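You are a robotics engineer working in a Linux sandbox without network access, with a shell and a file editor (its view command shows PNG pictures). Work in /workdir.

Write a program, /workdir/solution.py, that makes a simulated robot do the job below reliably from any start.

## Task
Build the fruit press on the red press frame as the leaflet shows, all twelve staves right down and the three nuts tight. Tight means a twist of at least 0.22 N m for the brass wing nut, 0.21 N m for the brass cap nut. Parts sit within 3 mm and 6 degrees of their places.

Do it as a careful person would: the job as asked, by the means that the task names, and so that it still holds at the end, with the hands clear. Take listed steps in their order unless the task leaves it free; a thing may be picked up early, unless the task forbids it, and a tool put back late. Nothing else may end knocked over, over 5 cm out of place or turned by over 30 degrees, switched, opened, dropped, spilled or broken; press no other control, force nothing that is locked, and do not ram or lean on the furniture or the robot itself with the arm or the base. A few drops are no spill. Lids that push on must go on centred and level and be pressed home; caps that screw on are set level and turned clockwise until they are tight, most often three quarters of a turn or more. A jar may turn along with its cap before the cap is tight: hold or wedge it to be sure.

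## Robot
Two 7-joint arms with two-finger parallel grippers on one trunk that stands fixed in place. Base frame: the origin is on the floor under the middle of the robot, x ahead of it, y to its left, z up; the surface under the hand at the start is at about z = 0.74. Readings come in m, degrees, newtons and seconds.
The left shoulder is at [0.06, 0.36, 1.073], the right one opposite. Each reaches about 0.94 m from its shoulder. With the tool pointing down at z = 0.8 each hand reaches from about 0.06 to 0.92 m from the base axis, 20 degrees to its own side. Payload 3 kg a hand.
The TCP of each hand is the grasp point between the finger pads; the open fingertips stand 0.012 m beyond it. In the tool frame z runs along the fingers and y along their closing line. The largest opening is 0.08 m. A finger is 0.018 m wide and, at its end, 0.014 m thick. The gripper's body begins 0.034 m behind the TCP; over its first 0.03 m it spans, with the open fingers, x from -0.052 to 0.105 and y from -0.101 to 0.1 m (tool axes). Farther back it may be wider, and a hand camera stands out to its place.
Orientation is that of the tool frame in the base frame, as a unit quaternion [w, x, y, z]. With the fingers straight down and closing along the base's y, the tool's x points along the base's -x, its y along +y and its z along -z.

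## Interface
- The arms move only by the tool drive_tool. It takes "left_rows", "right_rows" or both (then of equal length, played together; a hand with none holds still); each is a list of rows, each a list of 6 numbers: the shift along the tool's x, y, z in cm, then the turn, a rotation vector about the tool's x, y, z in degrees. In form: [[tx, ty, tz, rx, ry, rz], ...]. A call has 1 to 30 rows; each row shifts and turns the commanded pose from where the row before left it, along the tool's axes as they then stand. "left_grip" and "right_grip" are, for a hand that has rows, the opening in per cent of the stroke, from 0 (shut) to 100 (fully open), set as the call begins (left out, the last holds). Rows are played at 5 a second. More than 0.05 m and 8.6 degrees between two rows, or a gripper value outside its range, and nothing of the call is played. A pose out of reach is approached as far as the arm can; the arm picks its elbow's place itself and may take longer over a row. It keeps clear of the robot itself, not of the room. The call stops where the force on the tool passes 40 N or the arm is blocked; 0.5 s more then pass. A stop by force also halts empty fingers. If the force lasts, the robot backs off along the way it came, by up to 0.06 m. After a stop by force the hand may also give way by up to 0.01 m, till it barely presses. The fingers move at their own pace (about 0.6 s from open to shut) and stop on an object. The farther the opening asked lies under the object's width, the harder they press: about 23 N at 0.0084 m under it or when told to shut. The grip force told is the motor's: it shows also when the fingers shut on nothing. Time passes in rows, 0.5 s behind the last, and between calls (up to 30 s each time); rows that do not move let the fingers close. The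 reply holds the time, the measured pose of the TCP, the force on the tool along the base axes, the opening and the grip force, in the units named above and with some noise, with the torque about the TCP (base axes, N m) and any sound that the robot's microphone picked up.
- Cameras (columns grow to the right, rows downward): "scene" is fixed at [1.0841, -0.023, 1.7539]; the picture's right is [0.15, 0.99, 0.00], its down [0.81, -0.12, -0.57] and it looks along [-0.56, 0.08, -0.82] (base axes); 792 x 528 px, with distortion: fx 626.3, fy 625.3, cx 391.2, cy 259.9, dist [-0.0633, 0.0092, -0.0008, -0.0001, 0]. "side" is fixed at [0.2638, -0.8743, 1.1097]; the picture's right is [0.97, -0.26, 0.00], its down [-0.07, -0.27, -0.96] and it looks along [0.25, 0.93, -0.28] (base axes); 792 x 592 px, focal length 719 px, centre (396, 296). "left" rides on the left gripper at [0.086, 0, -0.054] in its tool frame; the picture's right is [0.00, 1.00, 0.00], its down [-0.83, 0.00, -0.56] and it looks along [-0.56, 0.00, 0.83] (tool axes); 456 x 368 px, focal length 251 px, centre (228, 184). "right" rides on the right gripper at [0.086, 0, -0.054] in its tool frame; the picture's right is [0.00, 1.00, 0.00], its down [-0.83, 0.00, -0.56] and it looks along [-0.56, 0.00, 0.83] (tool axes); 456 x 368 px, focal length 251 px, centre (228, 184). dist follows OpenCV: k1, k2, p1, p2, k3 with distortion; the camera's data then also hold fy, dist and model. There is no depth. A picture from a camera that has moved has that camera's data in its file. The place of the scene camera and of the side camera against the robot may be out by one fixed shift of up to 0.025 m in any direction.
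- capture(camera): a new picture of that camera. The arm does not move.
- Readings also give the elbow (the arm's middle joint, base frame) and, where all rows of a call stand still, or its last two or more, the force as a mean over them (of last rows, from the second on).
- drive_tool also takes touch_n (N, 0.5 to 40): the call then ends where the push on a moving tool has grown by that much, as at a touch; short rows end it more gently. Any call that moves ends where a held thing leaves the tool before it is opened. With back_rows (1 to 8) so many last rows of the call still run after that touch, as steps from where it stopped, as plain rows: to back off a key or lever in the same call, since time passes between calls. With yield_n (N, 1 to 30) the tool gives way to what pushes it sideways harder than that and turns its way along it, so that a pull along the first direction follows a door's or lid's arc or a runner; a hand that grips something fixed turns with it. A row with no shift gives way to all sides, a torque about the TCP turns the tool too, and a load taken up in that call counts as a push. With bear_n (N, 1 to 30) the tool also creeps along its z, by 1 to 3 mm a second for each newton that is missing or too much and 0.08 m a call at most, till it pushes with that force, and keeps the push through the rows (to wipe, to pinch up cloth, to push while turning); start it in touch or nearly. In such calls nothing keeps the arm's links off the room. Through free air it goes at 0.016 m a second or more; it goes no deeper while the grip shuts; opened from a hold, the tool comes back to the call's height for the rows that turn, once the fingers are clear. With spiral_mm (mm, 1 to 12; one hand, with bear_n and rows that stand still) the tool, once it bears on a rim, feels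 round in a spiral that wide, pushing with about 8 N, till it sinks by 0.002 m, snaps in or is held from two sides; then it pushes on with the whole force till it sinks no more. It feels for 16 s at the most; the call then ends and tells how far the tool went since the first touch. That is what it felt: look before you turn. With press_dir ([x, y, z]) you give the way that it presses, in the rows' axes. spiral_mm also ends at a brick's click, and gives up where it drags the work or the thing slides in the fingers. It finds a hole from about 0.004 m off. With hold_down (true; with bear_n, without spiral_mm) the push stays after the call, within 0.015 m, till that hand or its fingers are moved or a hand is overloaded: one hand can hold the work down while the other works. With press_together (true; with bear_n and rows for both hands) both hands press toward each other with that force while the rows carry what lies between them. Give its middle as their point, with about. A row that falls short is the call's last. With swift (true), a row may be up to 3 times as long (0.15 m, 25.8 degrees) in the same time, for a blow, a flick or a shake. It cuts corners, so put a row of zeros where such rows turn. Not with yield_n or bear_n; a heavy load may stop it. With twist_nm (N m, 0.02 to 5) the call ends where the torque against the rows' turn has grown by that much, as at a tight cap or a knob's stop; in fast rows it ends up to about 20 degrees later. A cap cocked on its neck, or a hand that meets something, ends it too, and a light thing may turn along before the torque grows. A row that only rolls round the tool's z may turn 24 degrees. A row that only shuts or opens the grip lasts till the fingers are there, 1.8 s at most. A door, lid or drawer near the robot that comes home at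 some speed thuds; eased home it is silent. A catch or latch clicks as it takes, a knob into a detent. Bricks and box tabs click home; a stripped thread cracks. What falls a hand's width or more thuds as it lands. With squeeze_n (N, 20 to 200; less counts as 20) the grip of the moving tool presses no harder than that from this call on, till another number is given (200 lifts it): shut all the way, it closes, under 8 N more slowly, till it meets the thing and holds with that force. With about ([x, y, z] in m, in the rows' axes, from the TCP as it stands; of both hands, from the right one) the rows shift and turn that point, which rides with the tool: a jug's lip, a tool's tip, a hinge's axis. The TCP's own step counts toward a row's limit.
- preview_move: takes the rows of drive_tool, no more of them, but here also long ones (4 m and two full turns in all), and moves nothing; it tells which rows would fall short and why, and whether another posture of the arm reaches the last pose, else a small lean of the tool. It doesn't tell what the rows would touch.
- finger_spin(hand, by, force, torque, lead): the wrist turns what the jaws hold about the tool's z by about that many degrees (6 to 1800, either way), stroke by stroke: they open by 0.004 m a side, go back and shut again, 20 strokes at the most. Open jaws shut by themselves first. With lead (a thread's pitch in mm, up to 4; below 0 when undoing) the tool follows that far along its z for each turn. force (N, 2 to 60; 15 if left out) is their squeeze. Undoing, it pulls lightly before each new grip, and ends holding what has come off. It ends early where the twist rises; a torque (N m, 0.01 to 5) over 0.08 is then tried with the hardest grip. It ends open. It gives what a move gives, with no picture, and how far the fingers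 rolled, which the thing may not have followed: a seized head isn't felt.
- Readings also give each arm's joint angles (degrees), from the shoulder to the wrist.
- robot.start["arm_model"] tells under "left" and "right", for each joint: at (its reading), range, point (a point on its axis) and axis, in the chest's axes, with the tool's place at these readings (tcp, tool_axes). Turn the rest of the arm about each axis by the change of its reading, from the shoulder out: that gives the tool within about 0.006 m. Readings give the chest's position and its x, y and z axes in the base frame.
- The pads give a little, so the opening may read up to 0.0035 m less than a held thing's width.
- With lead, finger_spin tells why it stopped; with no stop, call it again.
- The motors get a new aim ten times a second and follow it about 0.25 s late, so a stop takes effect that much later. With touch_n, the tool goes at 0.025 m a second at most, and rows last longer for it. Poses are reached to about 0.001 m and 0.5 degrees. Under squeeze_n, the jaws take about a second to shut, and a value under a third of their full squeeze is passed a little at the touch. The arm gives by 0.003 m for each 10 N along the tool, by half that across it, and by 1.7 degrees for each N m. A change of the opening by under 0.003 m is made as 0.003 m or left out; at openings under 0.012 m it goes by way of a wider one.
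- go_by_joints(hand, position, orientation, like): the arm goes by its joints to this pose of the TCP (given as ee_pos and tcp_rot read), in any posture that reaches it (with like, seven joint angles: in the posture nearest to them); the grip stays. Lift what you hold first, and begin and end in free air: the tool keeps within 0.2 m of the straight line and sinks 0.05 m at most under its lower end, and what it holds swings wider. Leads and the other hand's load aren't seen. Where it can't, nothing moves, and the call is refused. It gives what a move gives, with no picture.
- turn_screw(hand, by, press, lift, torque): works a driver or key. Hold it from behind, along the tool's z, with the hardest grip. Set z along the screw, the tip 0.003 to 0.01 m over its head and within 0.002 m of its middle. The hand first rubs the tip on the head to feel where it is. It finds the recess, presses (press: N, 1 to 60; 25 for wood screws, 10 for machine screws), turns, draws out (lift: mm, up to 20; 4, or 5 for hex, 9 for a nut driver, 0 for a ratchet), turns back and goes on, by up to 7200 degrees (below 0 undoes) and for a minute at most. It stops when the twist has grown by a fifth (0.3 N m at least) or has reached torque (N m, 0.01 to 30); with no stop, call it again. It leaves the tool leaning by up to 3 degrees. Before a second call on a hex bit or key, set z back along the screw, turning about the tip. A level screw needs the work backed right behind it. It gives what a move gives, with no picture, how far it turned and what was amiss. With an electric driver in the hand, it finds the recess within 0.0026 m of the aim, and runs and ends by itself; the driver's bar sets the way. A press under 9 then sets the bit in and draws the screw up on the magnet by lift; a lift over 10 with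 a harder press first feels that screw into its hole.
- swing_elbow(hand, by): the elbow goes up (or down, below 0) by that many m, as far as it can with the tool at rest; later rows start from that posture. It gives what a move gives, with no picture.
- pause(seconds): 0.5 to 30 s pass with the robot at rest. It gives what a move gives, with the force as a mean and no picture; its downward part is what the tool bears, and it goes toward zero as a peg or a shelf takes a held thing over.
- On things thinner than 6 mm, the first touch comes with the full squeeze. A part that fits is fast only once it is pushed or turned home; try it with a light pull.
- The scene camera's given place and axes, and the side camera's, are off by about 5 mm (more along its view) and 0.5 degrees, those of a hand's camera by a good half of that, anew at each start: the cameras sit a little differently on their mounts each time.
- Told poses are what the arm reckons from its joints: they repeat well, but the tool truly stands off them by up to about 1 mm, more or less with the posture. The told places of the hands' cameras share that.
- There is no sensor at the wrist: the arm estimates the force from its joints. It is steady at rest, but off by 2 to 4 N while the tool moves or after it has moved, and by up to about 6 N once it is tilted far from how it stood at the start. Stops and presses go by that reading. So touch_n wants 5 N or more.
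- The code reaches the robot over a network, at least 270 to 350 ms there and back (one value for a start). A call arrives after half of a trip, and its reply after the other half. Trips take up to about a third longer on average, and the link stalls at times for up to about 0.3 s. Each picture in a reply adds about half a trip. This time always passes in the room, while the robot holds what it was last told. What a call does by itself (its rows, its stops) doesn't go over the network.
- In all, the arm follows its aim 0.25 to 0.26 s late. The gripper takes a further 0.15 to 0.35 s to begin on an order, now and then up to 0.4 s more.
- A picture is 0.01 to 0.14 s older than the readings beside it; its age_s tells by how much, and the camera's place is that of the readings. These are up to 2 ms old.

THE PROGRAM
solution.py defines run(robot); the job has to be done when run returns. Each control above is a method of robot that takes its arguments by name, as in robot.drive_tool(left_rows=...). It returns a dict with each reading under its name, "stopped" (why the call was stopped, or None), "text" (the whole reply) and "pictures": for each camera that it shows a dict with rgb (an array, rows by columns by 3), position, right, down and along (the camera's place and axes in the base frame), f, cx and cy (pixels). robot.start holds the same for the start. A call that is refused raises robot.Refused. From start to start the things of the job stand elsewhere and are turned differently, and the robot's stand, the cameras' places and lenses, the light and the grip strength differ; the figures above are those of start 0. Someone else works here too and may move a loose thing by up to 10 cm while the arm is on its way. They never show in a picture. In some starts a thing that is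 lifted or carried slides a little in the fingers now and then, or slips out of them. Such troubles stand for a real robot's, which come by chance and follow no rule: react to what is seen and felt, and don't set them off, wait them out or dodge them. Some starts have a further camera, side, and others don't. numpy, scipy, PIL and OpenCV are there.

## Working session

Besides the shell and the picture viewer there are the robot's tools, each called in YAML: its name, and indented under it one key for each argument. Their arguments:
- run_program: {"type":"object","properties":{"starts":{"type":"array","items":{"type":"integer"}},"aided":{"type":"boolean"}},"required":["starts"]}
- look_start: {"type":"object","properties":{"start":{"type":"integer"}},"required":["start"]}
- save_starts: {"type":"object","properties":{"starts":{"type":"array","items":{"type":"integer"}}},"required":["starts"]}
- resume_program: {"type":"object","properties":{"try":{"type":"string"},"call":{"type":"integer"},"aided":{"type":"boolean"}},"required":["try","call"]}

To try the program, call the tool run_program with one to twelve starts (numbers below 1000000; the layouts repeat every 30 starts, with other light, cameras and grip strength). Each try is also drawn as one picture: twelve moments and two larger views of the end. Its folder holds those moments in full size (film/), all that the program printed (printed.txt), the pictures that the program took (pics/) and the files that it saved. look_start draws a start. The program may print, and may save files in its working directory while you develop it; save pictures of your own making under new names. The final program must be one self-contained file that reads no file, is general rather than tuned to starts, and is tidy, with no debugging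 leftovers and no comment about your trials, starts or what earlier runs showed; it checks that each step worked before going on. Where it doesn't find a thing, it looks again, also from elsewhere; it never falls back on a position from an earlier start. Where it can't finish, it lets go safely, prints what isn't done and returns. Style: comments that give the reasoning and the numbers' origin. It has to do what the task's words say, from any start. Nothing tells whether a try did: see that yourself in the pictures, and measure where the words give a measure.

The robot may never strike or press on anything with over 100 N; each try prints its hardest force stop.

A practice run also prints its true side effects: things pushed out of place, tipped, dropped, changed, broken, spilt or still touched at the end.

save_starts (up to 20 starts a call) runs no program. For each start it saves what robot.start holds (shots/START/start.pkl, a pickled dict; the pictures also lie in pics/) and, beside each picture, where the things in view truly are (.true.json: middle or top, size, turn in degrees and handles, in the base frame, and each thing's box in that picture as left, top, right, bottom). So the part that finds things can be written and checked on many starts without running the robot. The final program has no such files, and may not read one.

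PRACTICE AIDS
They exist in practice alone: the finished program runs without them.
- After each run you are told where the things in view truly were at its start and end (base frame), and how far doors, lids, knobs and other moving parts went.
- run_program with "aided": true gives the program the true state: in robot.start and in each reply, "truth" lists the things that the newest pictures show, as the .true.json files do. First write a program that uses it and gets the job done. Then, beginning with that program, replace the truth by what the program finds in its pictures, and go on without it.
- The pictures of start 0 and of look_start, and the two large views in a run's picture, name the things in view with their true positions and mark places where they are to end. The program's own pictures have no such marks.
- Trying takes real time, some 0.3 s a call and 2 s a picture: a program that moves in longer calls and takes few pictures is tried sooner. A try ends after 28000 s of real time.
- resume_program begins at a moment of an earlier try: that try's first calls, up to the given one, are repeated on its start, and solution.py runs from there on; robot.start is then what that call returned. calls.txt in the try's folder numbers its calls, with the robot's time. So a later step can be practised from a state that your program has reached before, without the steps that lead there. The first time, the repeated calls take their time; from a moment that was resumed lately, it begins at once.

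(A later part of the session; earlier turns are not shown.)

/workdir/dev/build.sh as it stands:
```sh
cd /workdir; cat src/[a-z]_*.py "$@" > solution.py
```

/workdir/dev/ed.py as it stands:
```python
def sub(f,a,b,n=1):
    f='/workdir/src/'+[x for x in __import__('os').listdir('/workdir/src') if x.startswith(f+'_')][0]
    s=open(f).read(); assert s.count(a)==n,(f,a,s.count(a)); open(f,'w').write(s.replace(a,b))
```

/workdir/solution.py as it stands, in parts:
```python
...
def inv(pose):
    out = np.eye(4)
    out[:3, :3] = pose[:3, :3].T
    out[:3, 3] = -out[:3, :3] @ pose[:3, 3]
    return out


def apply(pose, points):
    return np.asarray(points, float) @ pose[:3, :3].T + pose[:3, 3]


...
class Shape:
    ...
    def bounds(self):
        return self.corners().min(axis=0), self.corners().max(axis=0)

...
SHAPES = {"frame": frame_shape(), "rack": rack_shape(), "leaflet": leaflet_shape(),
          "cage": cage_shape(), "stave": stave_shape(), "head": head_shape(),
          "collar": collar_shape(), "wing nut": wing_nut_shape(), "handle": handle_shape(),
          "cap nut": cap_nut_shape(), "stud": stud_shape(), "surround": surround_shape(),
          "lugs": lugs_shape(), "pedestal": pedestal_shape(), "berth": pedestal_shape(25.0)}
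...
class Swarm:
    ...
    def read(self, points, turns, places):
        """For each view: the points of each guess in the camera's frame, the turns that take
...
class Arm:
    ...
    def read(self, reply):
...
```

```bash
cd /workdir && cat src/e_bench.py
```

```text
# --------------------------------------------------------------------------
# The bench: what stands where, and how a hand gets about among it.
# --------------------------------------------------------------------------

TABLE = 0.74
# The turn after which a part is the same, and the parts that are the same either way up.
SYMMETRY = {"cage": 180, "stave": 180, "head": 180, "collar": 0.01, "wing nut": 180, "handle": 90, "cap nut": 36}
REVERSIBLE = ("stave", "collar", "handle")
# Large parts first: once known, they can't be taken for small ones.
LOOSE_PARTS = ("head", "cage", "handle", "cap nut", "wing nut", "wing nut", "collar", "collar")


class Bench:
    def __init__(self, robot):
        self.robot = robot
        self.arms = [Arm(robot, "left"), Arm(robot, "right")]
        self.things = [Thing("pedestal", arm.shoulder, "fixed") for arm in self.arms]
        self.frame = None
        self.table = TABLE
        self.active = None

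    def others(self, *left_out):
        """The things whose places are known, but for these."""
        return [thing for thing in self.things if thing not in left_out and thing.state != "lost"]

    def obstacles(self, arm):
        """What a hand has to keep off on its way. A lost part may be stuck fast in its seat."""
        seats = [Thing(thing.kind, thing.seat) for thing in self.things if thing.state == "lost" and thing.seat is not None]
        return [*self.others(arm.load), *seats, arm.berth]

    def all_of(self, kind, state=None):
        return [thing for thing in self.things if thing.kind == kind and state in (None, thing.state)]

    def arm_at(self, place):
        """The arm on whose side a place lies."""
        return self.arms[int(place[1] < 0)]

    # ---- getting about

    def route(self, arm, goal, gap):
        """Poses up and across to over goal, or None. The way across is the lowest
        one that stays 15 mm off everything, which covers the arm's lag. A long
        way also clears the tallest loose part, wherever that may stand by now."""
        target = arm.natural(goal)
        if target is None:
            return None
        things, step = self.obstacles(arm), 0.03 if arm.load else 0.042
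        lowest = min(arm.pose[2, 3], goal[2, 3])
        if norm((place_of(goal) - place_of(arm.pose))[:2]) > 0.12:
            hanging = arm.pose[2, 3] - arm.balls(arm.pose, arm.joints, gap)[0][:, 2].min()
            lowest = max(lowest, self.table + SPINDLE_TOP * MM + 0.015 + hanging)
        for height in lowest + np.arange(0.0, 0.4, 0.02):
            up, over = (lifted(pose, max(0.0, height - pose[2, 3])) for pose in (arm.pose, goal))
            start = joints = arm.solve(up, arm.joints, 12)
            for pose in between(up, over, 0.1, 20.0):
                joints = arm.solve(pose, joints, 8)
            if joints is None:
                continue
            # Of the ways round, take the one that the wrist's last joint has room for.
            turns, joints = round(arm.roll_sign * (target[6] - joints[6]) / 360), start
            for pose in between(up, over, 0.02, 8.0, turns):
                joints = arm.solve(pose, joints)
                if arm.slack(joints) < 0 or clearance(*arm.balls(pose, joints, gap), things, 0.015) < 0.015:
                    break
            else:
                # A row at rest at the corner keeps the lagging arm from cutting it.
                rise = between(arm.pose, up, step) + [up] if height > arm.pose[2, 3] + MM else []
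                return rise + between(up, over, step, 8.0, turns)
        return None

    def travel(self, arm, goal, opening=None, swivel=0.0):
        """Takes a hand through free air to goal; the other one makes room first."""
        if self.active is not arm:
            self.park(self.arms[arm is self.arms[0]])
            self.active = arm
        self.fly(arm, goal, opening, swivel)

    def fly(self, arm, goal, opening=None, swivel=0.0):
        def leg(poses):
            if not arm.follow(poses, opening):
                raise Trouble(f"the {arm.side} hand was stopped on its way: {arm.stopped}")
            miss = inv(poses[-1]) @ arm.pose
            if norm(place_of(miss)) > 0.008 or norm(rotvec_of(miss)) > 3.0:
                raise Trouble(f"the {arm.side} hand fell short of its goal")

        across = self.route(arm, goal, max(arm.gap, opening or 0.0))
        if across is None:
            raise Trouble(f"the {arm.side} hand has no free way")
        leg(across)
        arm.place_elbow(goal, swivel)
        if arm.pose[2, 3] > goal[2, 3] + 2 * MM:
            leg(between(arm.pose, goal, 0.022))

    def park(self, arm):
        rest = hand_pose((0.42, arm.sign * 0.58, self.table + 0.41))
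        if norm(place_of(rest) - place_of(arm.pose)) > 0.02:
            self.fly(arm, rest)

    # ---- looking

    def look_at(self, arm, target, distance, yaw, pitch):
        """A picture with target in its middle, or None if the hand can't get there from above."""
        pose = arm.viewpoint(target, distance, yaw, pitch)
        joints, things = arm.natural(pose), self.obstacles(arm)
        for rise in np.arange(0.0, max(0.01, self.table + 0.33 - pose[2, 3]), 0.03):
            joints = arm.solve(lifted(pose, rise), joints)
            if joints is None:
                return None
            points, radii = arm.balls(lifted(pose, rise), joints, STROKE)
            if min(clearance(points, radii, things), (points[:, 2] - radii).min() - self.table) < 0.02:
                return None
        if self.route(arm, pose, STROKE) is None:
            return None
        self.travel(arm, pose, STROKE)
        return arm.look()

    def look_closely(self, thing):
        """Up to four pictures of a thing, from different sides where little hides it."""
        distance, others, points = 0.2 + 2 * thing.radius, self.others(thing), thing.skin
        near, stances, views = self.arm_at(thing.middle), [], []
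        for arm, yaw, pitch, further in itertools.product(self.arms, range(-180, 180, 30), (-25, 0, 20), (0, 0.1)):
            eye = place_of(arm.viewpoint(thing.middle, distance + further, yaw, pitch) @ arm.mount)
            hidden = np.any([other.shape.hides(apply(inv(other.pose), points), apply(inv(other.pose), eye))
                             for other in others], axis=0)
            stances.append((hidden.mean() + 0.4 * (arm is not near) + 2 * further + abs(yaw + 45) / 900 + abs(pitch) / 200,
                            unit(eye - thing.middle), (arm, thing.middle, distance + further, yaw, pitch)))
        sides = []
        for price, side, stance in sorted(stances, key=lambda item: item[0]):
            if len(views) < 4 and price < 1.1 and all(side @ other < 0.8 for other in sides):
                view = self.look_at(*stance)
                views, sides = views + [view] * bool(view), sides + [side] * bool(view)
        return views

    def look_round(self, arm):
        """Pictures of the arm's own side of the table, then of the frame from round
        about: seen from several sides, it shows how the camera sits on the hand."""
        views = [self.look_at(arm, apply(self.frame.pose, (x, arm.sign * y, 0.02)), *stance)
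                 for x, y, *stance in ((0, 0.4, 0.45, 0, -25), (-0.05, 0, 0.42, 0, -25),
                                       (0, 0, 0.42, -45, 0), (0, 0, 0.42, -100, -5))]
        return [view for view in views if view]

    def survey(self):
        """Finds the frame, calibrates both hand cameras on it and finds all parts."""
        self.things, self.frame, views = self.all_of("pedestal"), None, []
        for arm in self.arms:
            views += [self.first_look(arm), *self.look_round(arm)]
        self.calibrate(views)
        middle = place_of(self.frame.pose)
        for leaflet in find("leaflet", views, self.others(), middle + 0.3 * X, 0.25, 1):
            if leaflet.convincing:
                self.things.append(Thing("leaflet", leaflet.pose, "fixed"))
        for kind in LOOSE_PARTS:
            found = find(kind, views, self.others(), middle, 0.75, 1 if kind in ("head", "cage") else 3)
            say('survey', kind, [(np.round((thing.middle - middle)[:2] / MM), round(float(thing.rating), 2)) for thing in found], found and found[0].upright)  #DEV
            self.things.append(Thing(kind, self.frame.pose, "lost"))
            if found and found[0].convincing:
                self.adopt(self.things[-1], found[0])
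        for thing in self.things:
            if thing.state == "lost":
                self.search(thing, views)

    def first_look(self, arm):
        for y in (0.1, -0.1, 0.3):
            view = self.look_at(arm, np.array([0.5, arm.sign * y, TABLE]), 0.52, 0, -25)
            if view is None or calibrate_on_pads(view) < 0.55:
                continue
            if self.frame is None:
                found = find("frame", [view], self.things, np.array([0.55, 0, TABLE]), 0.45, 1)
                if not found or found[0].edges < 0.55:
                    continue
                self.add_frame(found[0].pose, view)
            return view
        raise Trouble("the press frame was not found")

    def add_frame(self, pose, view):
        """The frame looks much the same from behind; the racks, which stand nearer
        to its spout's end, tell its front."""
        def racks(frame):
            return [Thing("rack", frame @ at_mm(RACK_X, side * RACK_Y), "fixed") for side in (1, -1)]

        def rating(frame):
            return sum(sighting("rack", rack.pose, [view], [Thing("frame", frame)]).rating for rack in racks(frame))

        self.frame = Thing("frame", max(pose, pose @ turn(Z * 180), key=rating), "fixed")
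        say('front', round(rating(self.frame.pose), 2), round(rating(self.frame.pose @ turn(Z * 180)), 2), round(yaw_of(self.frame.pose)))  #DEV
        self.things.append(self.frame)
        for rack in racks(self.frame.pose):
            self.things += [rack, *(Thing("stave", rack.pose @ at_mm((k - 2.5) * RACK_PITCH, 0, RACK_FLOOR))
                                    for k in range(6))]

    def calibrate(self, views):
        """One fit of both mounts and of the frame with its racks. Each picture may
        also be off by itself, as the told poses are."""
        rig = [thing for thing in self.things if thing.kind in ("frame", "rack", "stave")]
        for reaches in ((5, 3), (3, 2, 1.5)):
            mounts, frame = [arm.mount for arm in self.arms], self.frame.pose

            def mount(x, view):
                k = self.arms.index(view.arm)
                return mounts[k] @ nudge(x[6 * k:6 * k + 6])

            def move(x):
                return frame @ nudge([*x[12:15], 0, 0, x[15]]) @ inv(frame)

            def seen(x, k, thing):
                camera = at_mm(*x[16 + 3 * k:19 + 3 * k]) @ views[k].tool @ mount(x, views[k])
                return inv(camera) @ move(x) @ thing.pose

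            sights = [(view, thing.shape, functools.partial(seen, k=k, thing=thing), view.blockers(self.others(thing)))
                      for k, view in enumerate(views) for thing in rig if thing.kind != "stave"]
            sights += [(view, pad_shape(view.gap), lambda x, view=view: inv(mount(x, view)), [])
                       for view in {view.arm: view for view in views[::-1]}.values()]
            fit = Fit(sights, [2, 2, 2, 0.5, 0.5, 0.5] * 2 + [5, 5, 3, 1] + [0.4] * 3 * len(views), reaches)
            for view in {view.arm: view for view in views}.values():
                view.arm.mount = mount(fit.x, view)
            for thing in rig:
                thing.pose = move(fit.x) @ thing.pose
        self.table = self.frame.pose[2, 3]
        say('calibrated', place_of(self.frame.pose) / MM, round(yaw_of(self.frame.pose), 2), round(fit.match, 2), len(views))  #DEV
        if fit.match < 0.55:
            raise Trouble("the cameras could not be calibrated on the frame")

    def adopt(self, thing, seen):
        """Takes a sighting's pose for a thing's. Of the poses that look the
        same, it keeps the one that is right way up and nearest the old one."""
        upend = thing.kind in REVERSIBLE and seen.pose[:3, 2] @ (Z + 0.3 * thing.pose[:3, 2]) < 0
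        pose = seen.upended() if upend else seen.pose
        yaw = yaw_of(inv(thing.pose) @ pose)
        thing.pose, thing.state = pose @ turn(Z * (wrap(yaw, SYMMETRY[thing.kind]) - yaw)), "loose"
        if thing.on_its_side:       # the fingers level its wings as they shut
            thing.pose = thing.pose @ turn(Z * -np.degrees(np.arctan2(*thing.pose[2, :2])))

    def spot(self, thing, views, reach):
        """Updates a loose thing's pose if the pictures show it where it was, or on
        the table within reach of that; tells whether they do."""
        others = self.others(thing)
        seen = [recognise(thing, views, others)]
        # A poor match may be only a part of the thing, or a nut that lies otherwise.
        if reach and (seen[0].rating < 0.65 or thing.kind == "wing nut"):
            seen += find(thing.kind, views, others, np.array([*thing.middle[:2], self.table]), reach, 2)
        best = max(seen, key=lambda candidate: (candidate.convincing, candidate.rating))
        say('spot', thing.kind, [f'{c.edges:.2f}/{c.colour:.2f}' for c in seen], mmdeg(inv(thing.pose) @ best.pose))  #DEV
        if best.convincing:
            self.adopt(thing, best)
        return best.convincing

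    def guess(self, kind, views, others, place, reach):
        """The best sighting of a part within reach of a place. One that rests on the
        table in a usual way is preferred, as the fit then had less freedom."""
        place = np.array([*place[:2], self.table])
        anyhow = locate(kind, views, [*others, Thing("surround", self.frame.pose)], place, reach)
        return max([anyhow, *find(kind, views, others, place, reach, 2)],
                   key=lambda seen: seen.rating - 0.03 * (seen is anyhow))

    def search(self, thing, views=()):
        """Finds a thing that is not where it was, however it lies: in the pictures at
        hand, round its last place, all over the table, then low in under the tray."""
        thing.state, last, middle = "lost", np.array([*thing.middle[:2], self.table]), place_of(self.frame.pose)
        if views and self.follow_up(thing, views, middle, 0.8):
            return
        high, low = ((0.42, 0, -25), (0.45, -50, 0), (0.42, -110, -15)), ((0.38, 0, 25), (0.38, -60, 25), (0.38, -120, 25))
        rounds = [(last, high)] + [(middle + (x, y, 0), high) for y in (0.15, 0.5, -0.15, -0.5) for x in (-0.12, 0.18)]
        rounds += [(middle + (0, y, 0), low) for y in (0.02, -0.02) if thing.kind not in ("cage", "head")]
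        for place, stances in rounds:
            arm = self.arms[int(place[1] < middle[1])] if stances is low else self.arm_at(place)
            views = [view for stance in stances if (view := self.look_at(arm, place, *stance))]
            if views and self.follow_up(thing, views, place, 0.35):
                return
        raise Stuck(f"the {thing.kind} was not found")

    def borne(self, seen):
        """Whether a sighting rests on something, as the parts pictured in the leaflet don't."""
        bearers = self.others(*self.all_of("leaflet"))
        return seen.skin[:, 2].min() < self.table + 0.02 or clearance(seen.skin, 0.0, bearers) < 0.012

    def follow_up(self, thing, views, place, reach):
        """Looks closely at the best few sightings of a lost thing, till one proves right."""
        others, wrong = self.others(thing), []
        for _ in range(3):
            rough = self.guess(thing.kind, views, others + wrong, place, reach)
            say('guess', thing.kind, (rough.middle - place_of(self.frame.pose)) / MM, f'tilt {tilt_of(rough.pose):.0f} {rough.edges:.2f}/{rough.colour:.2f}')  #DEV
            if rough.rating < 0.33 or rough.colour < 0.2:
                break
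            self.adopt(thing, rough)
            try:
                close = self.look_closely(thing) + best_views(thing, views, others)[:1]
            finally:
                thing.state = "lost"
            seen = max(self.guess(thing.kind, close, others, rough.middle, 0.04 + thing.radius),
                       sighting(thing.kind, rough.pose, best_views(rough, close, others), others, FREE),
                       key=lambda candidate: candidate.rating)
            say('close', len(close), (seen.middle - place_of(self.frame.pose)) / MM, f'tilt {tilt_of(seen.pose):.0f} {seen.edges:.2f}/{seen.colour:.2f}')  #DEV
            if seen.convincing and seen.colour > 0.3 and self.borne(seen):
                self.adopt(thing, seen)
                return True
            wrong.append(rough)
        return False

    def review(self):
        """Checks where all loose things are, as one may have fallen or been knocked or moved."""
        views = [view for arm in self.arms for view in self.look_round(arm)]
        for thing in self.things:
            if (thing.state == "loose" and sum(view.share(thing, self.others(thing)) for view in views) > 0.6
                    and not self.spot(thing, views, 0)):
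                thing.state = "lost"
        for thing in sorted(self.things, key=lambda thing: -thing.radius):
            if thing.state == "lost":
                with contextlib.suppress(Stuck):
                    self.search(thing, views)
```

```bash
cd /workdir && cat src/a_geometry.py
```

```text
import contextlib
import dataclasses
import functools
import itertools

import cv2
import numpy as np
from scipy import ndimage, optimize
from scipy.spatial.transform import Rotation

MM = 0.001
X, Y, Z = np.eye(3)


# --------------------------------------------------------------------------
# Poses are 4 x 4 matrices; lengths are in metres and angles in degrees.
# --------------------------------------------------------------------------

def shift(x=0.0, y=0.0, z=0.0):
    pose = np.eye(4)
    pose[:3, 3] = x, y, z
    return pose


def turn(rotvec):
    pose = np.eye(4)
    pose[:3, :3] = cv2.Rodrigues(np.radians(np.asarray(rotvec, float)))[0]
    return pose


def flat(x, y, z, yaw=0.0):
    """An upright pose."""
    return shift(x, y, z) @ turn(Z * yaw)


def from_axes(x_axis, y_axis, z_axis, origin):
    u, _, v = np.linalg.svd(np.column_stack([x_axis, y_axis, z_axis]))
    pose = shift(*origin)
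    pose[:3, :3] = u @ v
    return pose


def nudge(six):
    """A small pose from three shifts in mm and three turns in degrees."""
    return shift(*(np.asarray(six[:3]) * MM)) @ turn(six[3:6])


def inv(pose):
    out = np.eye(4)
    out[:3, :3] = pose[:3, :3].T
    out[:3, 3] = -out[:3, :3] @ pose[:3, 3]
    return out


def apply(pose, points):
    return np.asarray(points, float) @ pose[:3, :3].T + pose[:3, 3]


def place_of(pose):
    return pose[:3, 3].copy()


def rotvec_of(pose):
    return Rotation.from_matrix(pose[:3, :3]).as_rotvec(degrees=True)


def yaw_of(pose):
    return float(np.degrees(np.arctan2(pose[1, 0], pose[0, 0])))


def tilt_of(pose):
    return float(np.degrees(np.arccos(np.clip(pose[2, 2], -1, 1))))


def wrap(angle, period=360.0):
    return (angle + period / 2) % period - period / 2


def norm(vector):
    return float(np.linalg.norm(vector))


def unit(vector):
    return np.asarray(vector, float) / norm(vector)


def polygon(radius, corners, start=0.0):
    angles = np.radians(start + np.arange(corners) * 360.0 / corners)
    return radius * np.column_stack([np.cos(angles), np.sin(angles)])


def crosses(normals, offsets, starts, points, eye):
    """Whether the line from each point to the eye runs through one of the convex
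    solids, whose planes n.p <= d begin in the lists at starts."""
    rate = (normals @ (eye - points).T).astype(np.float32)
    rate[rate == 0] = 1e-12
    share = (offsets[:, None] - normals @ points.T).astype(np.float32) / rate
    enter = np.maximum.reduceat(share * (rate < 0), starts)
    leave = np.minimum.reduceat(np.where(rate > 0, share, np.float32(1)), starts)
    return (np.minimum(leave, 1) > np.maximum(enter, 0)).any(axis=0)


class Shape:
    """A part's model, built in mm: the edges that a picture shows of it, and the
    convex solids that it is made of. What is added gets its points a step apart
    and has the colour that is set then; of several, the first is its main one."""

    MOTLEY = "white red wood black brass"

    def __init__(self, step, colour=MOTLEY):
        self.step, self.colour = step, colour
        self.points = np.zeros((0, 3))
        self.tangents = np.zeros((0, 3))
        self.rods = []
        self.solids = []
        self.colours = []

    def _add(self, points, tangents, at):
        self.points = np.vstack([self.points, apply(at, points * MM)])
        self.tangents = np.vstack([self.tangents, tangents @ at[:3, :3].T])

    def line(self, a, b, at=np.eye(4)):
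        a, b = np.asarray(a, float), np.asarray(b, float)
        count = max(1, int(norm(b - a) / self.step + 0.37))
        share = (np.arange(count)[:, None] + 0.5) / count
        self._add(a + share * (b - a), np.tile(unit(b - a), (count, 1)), at)

    def loop(self, outline, z, at=np.eye(4)):
        for a, b in zip(outline, np.roll(outline, -1, axis=0)):
            self.line([*a, z], [*b, z], at)

    def circle(self, radius, z, at=np.eye(4)):
        ring = polygon(1.0, max(12, int(6.3 * radius / self.step + 0.37)), 5.0)
        zero = np.zeros((len(ring), 1))
        self._add(np.hstack([ring * radius, zero + z]),
                  np.hstack([-ring[:, 1:], ring[:, :1], zero]), at)

    def solid(self, outline, low, high, at=np.eye(4)):
        """A prism over a convex, anticlockwise outline, as planes n.p <= d."""
        outline = np.asarray(outline, float)
        sides = np.roll(outline, -1, axis=0) - outline
        normals = np.column_stack([sides[:, 1], -sides[:, 0], 0 * sides[:, 0]])
        normals /= np.linalg.norm(normals, axis=1, keepdims=True)
        offsets = np.r_[np.sum(normals[:, :2] * outline, axis=1), high, -low] * MM
        normals = np.vstack([normals, Z, -Z]) @ at[:3, :3].T
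        corners = np.vstack([np.column_stack([outline, np.full(len(outline), z)])
                             for z in (low, high)])
        self.solids.append((normals, offsets + normals @ at[:3, 3], apply(at, corners * MM)))
        self.colours.append(self.colour)

    def prism(self, outline, low, high, at=np.eye(4), edges="top side foot"):
        self.solid(outline, low, high, at)
        if "top" in edges:
            self.loop(outline, high, at)
        if "foot" in edges:
            self.loop(outline, low, at)
        if "side" in edges:
            for corner in outline:
                self.line([*corner, low], [*corner, high], at)

    def box(self, x, y, z, at=np.eye(4), edges="top side foot"):
        self.prism(rectangle(x, y), *z, at, edges)

    def rod(self, radius, low, high, at=np.eye(4), edges="top side foot"):
        """A cylinder; its outline depends on where it is seen from."""
        self.solid(polygon(radius * 0.985, 16), low, high, at)
        if "top" in edges:
            self.circle(radius, high, at)
        if "foot" in edges:
            self.circle(radius, low, at)
        if "side" in edges:
            count = max(2, int((high - low) / self.step + 0.37))
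            heights = low + (np.arange(count) + 0.5) / count * (high - low)
            self.rods.append((at, radius * MM, heights * MM))

    def edges_from(self, eye):
        """Points and directions of all edges, seen from eye (in the part's frame)."""
        points, tangents = [self.points], [self.tangents]
        for at, radius, heights in self.rods:
            ex, ey, _ = apply(inv(at), eye)
            spread = np.arccos(min(1.0, radius / max(np.hypot(ex, ey), 1e-9)))
            for angle in np.arctan2(ey, ex) + np.array([spread, -spread]):
                foot = radius * np.array([np.cos(angle), np.sin(angle), 0.0])
                points.append(apply(at, foot + heights[:, None] * Z))
                tangents.append(np.tile(at[:3, 2], (len(heights), 1)))
        return np.vstack(points), np.vstack(tangents)

    def hides(self, points, eye):
        """Which points have one of the solids between them and the eye. The solids
        count as 0.15 mm smaller, so that none hides its own edges."""
        hidden = np.zeros(len(points), bool)
        if self.solids:
            low, high = self.bounds()
            near = crosses(np.vstack([np.eye(3), -np.eye(3)]), np.r_[high, -low], [0], points, eye)
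            normals, offsets, starts = self.planes()
            if near.any():
                hidden[near] = crosses(normals, offsets - 0.15 * MM, starts, points[near], eye)
        return hidden

    @functools.cache
    def corners(self):
        return np.vstack([corners for _, _, corners in self.solids])

    @functools.cache
    def bounds(self):
        return self.corners().min(axis=0), self.corners().max(axis=0)

    @functools.cache
    def planes(self):
        """All solids' planes in one list, and where each solid's begin in it."""
        normals, offsets, _ = zip(*self.solids)
        return np.vstack(normals), np.concatenate(offsets), np.cumsum([0, *map(len, offsets)])[:-1]

    @functools.cache
    def filling(self):
        """Some 60 points spread through the solids."""
        points = np.random.default_rng(0).uniform(*self.bounds(), (4000, 3))
        normals, offsets, starts = self.planes()
        return points[np.maximum.reduceat(points @ normals.T - offsets, starts, axis=1).min(axis=1) < 0][:60]


def rectangle(x, y):
    return np.array([(x[0], y[0]), (x[1], y[0]), (x[1], y[1]), (x[0], y[1])], float)


def both(half):
    return -half, half


def at_mm(x=0.0, y=0.0, z=0.0):
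    return shift(x * MM, y * MM, z * MM)
```

```bash
cd /workdir && sed -n 400,470p src/c_vision.py
```

```text
        for rest, period in looks.rests:
            span = period if len(looks.yaws) == 1 else 2 * looks.yaws.step
            poses += [spot @ turn(Z * yaw) @ rest for yaw in np.arange(-span / 2, span / 2, looks.yaw_step)]
        found.append(match_edges(kind, showing, others, poses, (looks.step + 5) * MM, 6 if kind == "cage" else 3))
    return sorted(found, key=lambda thing: -thing.rating)


class Swarm:
    """Many guesses at the pose of a part that may lie anyhow. Each keeps the best of a
    few random steps, first by colour alone, then by the edges too; the worst die out."""

    def __init__(self, kind, views, others, table):
        self.shape, self.views, self.table = SHAPES[kind], views, table
        # The racks' shaded slots look like brass, but only a stave goes into them.
        self.racks = [other for other in others if other.kind == "rack" and kind != "stave"]
        self.dice = np.random.default_rng(0)
        self.centre = self.shape.filling().mean(axis=0)
        self.filling = np.float32(self.shape.filling() - self.centre)
        self.maps = []
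        for view in views:
            depth, tint, new = view.clues(self.shape, others)
            self.maps.append(np.dstack([depth, new + tint - 1, view.grain]).astype(np.float32))
        self.turns, self.places = np.zeros((0, 3, 3)), np.zeros((0, 3))

    def read(self, points, turns, places):
        """For each view: the points of each guess in the camera's frame, the turns that take
        them there, whether they are in the picture, and the map's values where they show."""
        for view, clues in zip(self.views, self.maps):
            back = inv(view.camera)
            into = np.float32(back[:3, :3] @ turns).transpose(0, 2, 1)
            local = points @ into + np.float32(apply(back, places))[:, None]
            found = cv2.remap(clues, view.pixels(local).astype(np.float32), None, cv2.INTER_LINEAR)
            yield local, into, found[..., 0] > 0, found[..., 1:] * (local[..., 2:] < found[..., :1] + 2 * MM)

    def score(self, turns, places, by_edges):
        """The unexplained colour that each guess covers, less the other colours, as a mean over
        the views and two blank ones. A low guess is likelier, but none can be in the table or a rack."""
        total, count, slim = 0.0, 2.0, np.linalg.inv(np.cov(self.filling.T))
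        for local, into, inside, found in self.read(self.filling, turns, places):
            sight = np.einsum("nij,nj->ni", into, local[:, 0] / np.linalg.norm(local[:, 0], axis=1, keepdims=True))
            outline = np.sqrt(3 * np.sum(sight @ slim * sight, axis=1) / np.trace(slim))
            total, count = total + outline * found[..., 0].mean(axis=1), count + inside.mean(axis=1)
        keep = slice(None, None, len(self.shape.points) // 120 + 1)
        points, tangents = np.float32(self.shape.points[keep] - self.centre), np.float32(self.shape.tangents[keep])
        for local, into, _, found in self.read(points, turns, places) if by_edges else ():
            along = tangents @ into
            x, y = (along[..., k] * local[..., 2] - local[..., k] * along[..., 2] for k in (0, 1))
            total += 2 * np.mean((found[..., 1] * (y * y - x * x) - found[..., 2] * 2 * x * y) / (x * x + y * y + 1e-12), axis=1)
        heights = places[:, 2] - self.table
        size = SHAPES["rack"].bounds()[1]
        floor = sum(size[2] * np.all(np.abs(apply(inv(rack.pose), places)[:, :2]) < size[:2], axis=1) for rack in self.racks)
        sunk = np.maximum(0, floor - heights - (turns[:, 2] @ points.T).min(axis=1))
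        return total / count - heights - sunk / (30 * MM)

    def seed(self, middle, reach):
        """Guesses round the points, on the rays of unexplained pixels, that the views agree on best."""
        points = [middle]
        for view, clues in zip(self.views, self.maps):
            spots = np.argwhere(clues[..., 1] > 0.3)[:, ::-1]
            if len(spots):
                spots = self.dice.choice(spots, 30000 // len(self.views))
                rays = np.column_stack([spots, np.ones(len(spots))]) @ (view.camera[:3, :3] @ np.linalg.inv(view.lens)).T
                heights = self.table + 0.26 * self.dice.random(len(spots)) ** 2
                points.append(place_of(view.camera) + rays * ((heights - view.camera[2, 3]) / rays[:, 2])[:, None])
        points = np.vstack(points)
        points = points[np.linalg.norm((points - middle)[:, :2], axis=1) < reach]
        readings = list(self.read(np.zeros((1, 3), np.float32), np.tile(np.eye(3), (len(points), 1, 1)), points))
        scores = sum(found[:, 0, 0] for *_, found in readings) / (2 + sum(inside[:, 0] for _, _, inside, _ in readings))
        # One point from each 4 mm cell, so that a large patch doesn't crowd out the rest.
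        points = points[np.argsort(-scores)][:max(1, np.sum(scores > 0.15))]
        points = points[np.sort(np.unique(np.round(points / (4 * MM)), axis=0, return_index=True)[1])][:3000]
```

```bash
cd /workdir && cat src/h_press.py && cat dev/harness.py
```

```text
# --------------------------------------------------------------------------
# The leaflet's steps.
# --------------------------------------------------------------------------

# All three threads have a lead of 1.25 mm, and a nut takes hold 7.7 mm over its seat.
LEAD, NUT_RISE = 1.25 * MM / 360, 7.7 * MM
SEATING = NUT_RISE / LEAD       # degrees from there to the seat
TIGHT = {"wing nut": 0.22, "cap nut": 0.21}
TWIST_NOISE = 0.085             # N m: the arm's estimate scatters by this from move to move
# A weak grip slips round the smooth cap nut at about the mark. Under that twist the nut
# creeps on, 0.4 degrees a second for each N m, and holds 0.025 N m more for each degree:
# so it gains a hundredth in each step, as a step lasts a good second.
CREEP = 0.01


class Press(Hands):
    def build(self):
        if not self.attempt(self.survey):
            return
        self.give_seats()
        for later, kinds in ((("cage", "stave"), ("cage", "stave")),
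                             (("head",), ("head", "collar", "wing nut", "handle", "cap nut"))):
            self.attempt(self.clear_away, later)
            for kind in kinds:
                # A part that can't be got at now may be once its like are out of the way.
                waiting, step = self.all_of(kind), self.screw_on if kind in TIGHT else self.put_in
                while waiting:
                    left = [thing for thing in waiting if not self.attempt(step, thing)]
                    if left == waiting:
                        return
                    waiting = left

    def attempt(self, step, *arguments):
        """Does a step, and tells whether it got done. After trouble it lets
        go, looks round and begins the step anew, unless it is stuck again."""
        patience = 8
        while patience > 0:
            try:
                step(*arguments)
                save(self)  #DEV
                return True
            except Trouble as trouble:
                print(f"Trouble: {trouble}.")
                say('TROUBLE', str(trouble)[:200])  #DEV
                save(self)  #DEV
                patience -= 4 if isinstance(trouble, Stuck) else 1
            self.missed += self.trying
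            self.trying = []
            with contextlib.suppress(Trouble):
                self.let_go()
            with contextlib.suppress(Trouble):
                if self.frame:
                    self.review()
            save(self)  #DEV
        return False

    def give_seats(self):
        """Like parts share out their seats so that the ways are short, and within one arm's reach."""
        def way(start, end):
            stretch = min(max(arm.stretch(start), arm.stretch(end)) for arm in self.arms)
            return norm(end - start) ** 2 + 100 * max(0.0, stretch - REACH + 0.05) ** 2

        for kind, part in PARTS.items():
            things, seats = self.all_of(kind), [self.frame.pose @ seat for seat in part.seats]
            ways = [[way(thing.middle, place_of(seat)) for seat in seats] for thing in things]
            for k, seat in zip(*optimize.linear_sum_assignment(ways)):
                things[k].seat = seats[seat]

    def clear_away(self, kinds):
        """Sets out the small parts that will be hard to get at once these kinds are built in."""
        for thing in [thing for kind in SMALL for thing in self.all_of(kind, "loose")]:
            for _ in range(4):
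                later = self.effort(thing, [Thing(other.kind, other.seat) if other.kind in kinds else other
                                            for other in self.others(thing)])
                plan = later > DEAR and self.effort(thing, self.others(thing)) < later - 0.2 and self.plan_setting_out(thing)
                say('clear?', thing.kind, f'later {later:.2f}', plan and round(plan.first, 2))  #DEV
                if not plan:
                    break
                self.set_out(thing, plan)

    def inspect(self, arm, thing, poses, state):
        """Looks whether a thing that was let go is at one of the poses, within the
        3 mm that the job allows; if not, it counts as lost."""
        view, others = arm.look(), self.others(thing)
        seen = match_edges(thing.kind, [view], others, poses, 0.004, 2)
        off = norm(place_of(seen.pose) - place_of(poses[0]))
        say('inspect', thing.kind, mmdeg(inv(poses[0]) @ seen.pose), f'e{seen.edges:.2f} c{seen.colour:.2f}')  #DEV
        if not seen.convincing or off > 0.003:
            thing.state = "lost"
            raise Trouble(f"the {thing.kind} is not in its place")
        thing.pose, thing.state = flat(*place_of(poses[0]), yaw_of(seen.pose)), state

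    def fell_in(self, thing):
        """Whether a part turns out to be in a free seat of its kind; if so, it keeps that one."""
        for other in self.all_of(thing.kind, "loose"):
            off = inv(other.seat) @ thing.pose
            if norm(place_of(off)) < 0.003 and tilt_of(off) < 5 and abs(wrap(yaw_of(off), PARTS[thing.kind].period)) < 8:
                thing.seat, other.seat, thing.state = other.seat, thing.seat, "built in"
                return True
        return False

    def put_in(self, thing):
        if thing.state == "lost":
            self.search(thing)
        if self.fell_in(thing):
            return
        plan = self.take(thing)
        self.fit_in(plan.arm, plan.goal)
        self.release(plan.arm)
        self.inspect(plan.arm, thing, [plan.goal], "built in")

    # ---- the nuts

    def screw_on(self, nut):
        if nut.state == "lost":
            self.search(nut)
        if nut.arm and norm(place_of(nut.pose) - place_of(self.nut_pose(nut, 0))) < 0.005:
            nut.state = "started"
        if nut.state == "loose":
            self.start_nut(nut)
        self.tighten(nut)

    def start_nut(self, nut):
        """Sets a nut on its stud and turns it under light pressure till it holds."""
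        plan = self.take(nut)
        arm, goal = plan.arm, plan.goal
        for _ in range(3):
            # The wrist winds back beforehand, so that the first stroke is a long one.
            self.travel(arm, lifted(goal @ inv(arm.hold), PARTS[nut.kind].entry * MM + 0.025))
            goal = goal @ turn(Z * -arm.roll(10 - arm.roll_room(-1)))
            seat = self.fit_in(arm, goal, NUT_RISE)
            turned = arm.roll(min(235.0, arm.roll_room()), 8.5, bear_n=5)
            nut.seat, nut.arm, nut.turned, nut.twists = seat, arm, turned, []
            # A light pull: a nut that has taken hold keeps the hand from rising. The
            # first 5 mm or so only take back the arm's give under the pressure.
            low = arm.pose[2, 3]
            arm.slide(0.013 * Z, 0.001, touch_n=7)
            risen = arm.pose[2, 3] - low
            say('started', nut.kind, f'turned {turned:.0f} z {(low - seat[2, 3] + arm.hold[2, 3] * -1) / MM:.2f} risen {risen / MM:.2f}', arm.force, arm.stopped)  #DEV
            if risen < 0.004:
                nut.state = "started"
                self.release(arm, 0.02)
                return
        raise Trouble(f"the {nut.kind} does not take its thread")

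    def nut_pose(self, nut, yaw):
        return flat(*place_of(nut.seat), yaw) @ shift(z=max(0.0, NUT_RISE - nut.turned * LEAD))

    def grip_nut(self, arm, nut):
        """Shuts the fingers on a nut, with the TCP put back on the stud's axis first."""
        grip = PARTS[nut.kind].grips[0]
        nut.pose = self.nut_pose(nut, yaw_of(arm.pose @ FINGERS_DOWN))
        arm.follow(between(arm.pose, nut.pose @ grip.pose, 0.005), touch_n=TOUCH if arm.pose[2, 3] > nut.pose[2, 3] + 0.03 else None)
        arm.set_grip(0.0)
        if not grip.fits(arm.gap):
            raise Trouble(f"the {nut.kind} could not be gripped on its stud")

    def tighten(self, nut):
        """Runs a nut down in long strokes, then in short steps till the twist is
        surely over what is asked."""
        arm, grip = nut.arm, PARTS[nut.kind].grips[0]
        period, wide = (180, 0.056) if nut.kind == "wing nut" else (36, 0.04)
        self.travel(arm, lifted(self.nut_pose(nut, yaw_of(arm.pose @ FINGERS_DOWN)) @ grip.pose, HOVER), wide)
        yaws = yaw_of(arm.pose @ FINGERS_DOWN) + np.arange(-period / 2, period / 2, 9)
        self.inspect(arm, nut, [self.nut_pose(nut, yaw) for yaw in yaws], "started")
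        arm.roll(-wrap(yaw_of(nut.pose) - yaw_of(arm.pose @ FINGERS_DOWN), period))
        self.grip_nut(arm, nut)
        while not self.is_tight(nut):
            if len(nut.twists) > 400:
                raise Trouble(f"the {nut.kind} does not get tight")
            if arm.roll_room() < 10:
                arm.set_grip(wide)
                arm.roll(-(arm.roll_room(-1) // period) * period, 24.0)
                self.grip_nut(arm, nut)
            far = SEATING - 220 - nut.turned
            early = bool(nut.twists) and nut.twists[-1][1] > 0.45
            if far < 10 or early:
                nut.turned += arm.roll(6.0, rest=0)
            else:
                nut.turned += arm.roll(min(far, arm.roll_room()), twist_nm=0.6)
            nut.twists.append((nut.turned, arm.torque[2]))
            say(f'turn {nut.turned:.0f} T {arm.torque[2]:.2f} F', arm.force, arm.gap, arm.stopped)  #DEV
            if abs(nut.turned - SEATING + 220) < 5: save(self)  #DEV
        self.release(arm, 0.012)
        yaws = yaw_of(arm.pose @ FINGERS_DOWN) + np.arange(-period / 2, period / 2, 9)
        self.inspect(arm, nut, [self.nut_pose(nut, yaw) for yaw in yaws], "built in")

    def is_tight(self, nut):
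        """Whether the last readings of the twist, less those of the nut running free
        and less three times their scatter, make 1.4 times the mark."""
        free = [twist for turned, twist in nut.twists[:-1] if turned < SEATING - 80]
        if len(free) < 3:
            return False
        counts = np.arange(1, len(nut.twists) + 1)
        means = np.cumsum([twist for _, twist in nut.twists[::-1]]) / counts - np.mean(free)
        sure = means - 3 * TWIST_NOISE * np.sqrt(1 / counts + 1 / len(free))
        return bool((sure * (1 + CREEP * counts) > 1.4 * TIGHT[nut.kind]).any())


def run(robot):
    press = Press(robot)
    press = begin(robot, Press)  #DEV
    press.build()
    for arm in press.arms:
        with contextlib.suppress(Trouble):
            press.park(arm)
    left = [thing.kind for thing in press.things if thing.state not in ("fixed", "built in")]
    if left or len(press.all_of("cap nut", "built in")) < 1:
        print("Not done:", ", ".join(left) or "the whole press")
    else:
        print("The press is built.")


# ---------------- dev harness ----------------
import pickle, os, time as _time
np.set_printoptions(precision=2, suppress=True, linewidth=200)
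RESUME=None
class Proxy:
    def __init__(s, robot, start, n=0): s.r=robot; s.start=start; s.Refused=robot.Refused; s.n=n; s.t=0; s.shop=None; s.log=open('log.txt','w')
    def __getattr__(s, name):
        f=getattr(s.r,name)
        def g(**k):
            s.n+=1; r=f(**k); s.t=r.get('time',s.t)
            kk={a:(len(b) if a.endswith('rows') else b) for a,b in k.items()}
            side='left' if 'left_rows' in k or 'left' in(k.get('hand'),k.get('camera')) else 'right'
            print(s.n,s.t,name,kk,r.get(side+'_ee_pos'),'gap',r.get(side+'_finger_gap'),'F',r.get(side+'_force'),'T',r.get(side+'_ft_torque'),'q',r.get(side+'_joint angles'),r.get('stopped'),'|',[l for l in r['text'].split('\n') if not l.startswith(('left','right','chest','time','stopped','taken'))],file=s.log,flush=True)
            if name=='capture' and s.shop:
                a=s.shop.arms[side=='right']
                pickle.dump(dict(side=side,tool=a.pose,gap=a.gap,mount=a.mount,hold=a.hold,load=s.shop.things.index(a.load) if a.load else None,things=[(t.kind,t.pose,t.state) for t in s.shop.things],pic=r['pictures'][side]),open(f'view{s.n:04d}.pkl','wb'))
            return r
        return g
SAY=open('say.txt','w')
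def say(*a): print(f'[{PX.n} {PX.t:.0f}s]',*[x[x.find(':')+2:][17:50] if isinstance(x,str) and x.startswith('stopped') else ' '.join(str(np.round(x,1)).split()) if isinstance(x,np.ndarray) else x for x in a],flush=True,file=SAY)
def mmdeg(T): return np.r_[place_of(T)/MM,rotvec_of(T)]
def save(shop):
    idx=lambda t: None if t is None else shop.things.index(t)
    pickle.dump(dict(start={k:v for k,v in PX.start.items() if k!='pictures'},things=[{k:v and v.side if k=='arm' else v for k,v in t.__dict__.items() if k!='shape'} for t in shop.things],frame=idx(shop.frame),table=shop.table,active=shop.active and shop.active.side,
        arms=[(a.mount,a.hold,idx(a.load),{k:v for k,v in a.reply.items() if k!='pictures'}) for a in shop.arms]),open(f'state{PX.n:04d}.pkl','wb'))
def begin(robot, cls, resume=None):
    global PX
    resume=resume or (RESUME if robot.start['time']>1 else None)
    if resume:
        class cls(cls):
            def attempt(s,f,*a):
                if f.__name__=='survey' or (a and getattr(a[0],'state','')=='built in') or (f.__name__=='clear_away' and not s.all_of(a[0][-1],'loose')): return True
                return super().attempt(f,*a)
            def give_seats(s): pass
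    if not resume:
        PX=Proxy(robot,robot.start); shop=PX.shop=cls(PX); return shop
    d=pickle.load(open(f'/workdir/runs/{resume[0]}/state{resume[1]:04d}.pkl','rb'))
    PX=Proxy(robot,d['start'],resume[1]); shop=PX.shop=cls(PX); shop.things=[]
    for t in d['things']:
        o=Thing(t['kind'],t['pose']); t.pop('rating',0); o.__dict__.update(t); shop.things.append(o); o.arm=shop.arms[t['arm']=='right'] if t.get('arm') else None
    shop.frame=shop.things[d['frame']]; shop.table=d['table']; shop.active=shop.arms[d['active']=='right']
    for a,(m,h,l,r) in zip(shop.arms,d['arms']):
        a.mount,a.hold,a.load=m,h,None if l is None else shop.things[l]; a.read(r)
    return shop
def steps(s,*fs):
    import traceback
    try:
        for f in fs: f();save(s);say('done',f.__name__)
    except Exception:
        say(traceback.format_exc());save(s);print('FAILED',traceback.format_exc().splitlines()[-1])
```

```bash
cd /workdir && cat > /tmp/e1.py <<'EOF'
exec(open('/workdir/dev/ed.py').read())
sub('e', "rough.rating < 0.33 or rough.colour < 0.2:", "rough.rating < 0.33 or rough.colour < 0.15:")
sub('c', """        size = SHAPES["rack"].bounds()[1]
        floor = sum(size[2] * np.all(np.abs(apply(inv(rack.pose), places)[:, :2]) < size[:2], axis=1) for rack in self.racks)
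""", """        *half, top = SHAPES["rack"].bounds()[1]
        floor = sum(top * np.all(np.abs(apply(inv(rack.pose), places)[:, :2]) < half, axis=1) for rack in self.racks)
""")
EOF
python3 /tmp/e1.py && awk 'length>130 && !/#DEV$/ {print FILENAME": "FNR": "length}' src/*.py; cp -r src dev/src_037; sh dev/build.sh dev/harness.py; python3 -m py_compile solution.py; cd /workdir && OMP_NUM_THREADS=1 timeout 500 python3 dev/dry.py 4 2>&1 | tail -5
```

```text
src/g_hands.py: 48: 134
src/g_hands.py: 101: 137
src/g_hands.py: 118: 133
src/g_hands.py: 375: 134
src/g_hands.py: 377: 139
src/h_press.py: 155: 133
4 cpu 42 sim 775 picks 25 collar|0.94/1.10|20|R collar|0.77/0.86|10|R wing|1.22/1.40|0|R
```

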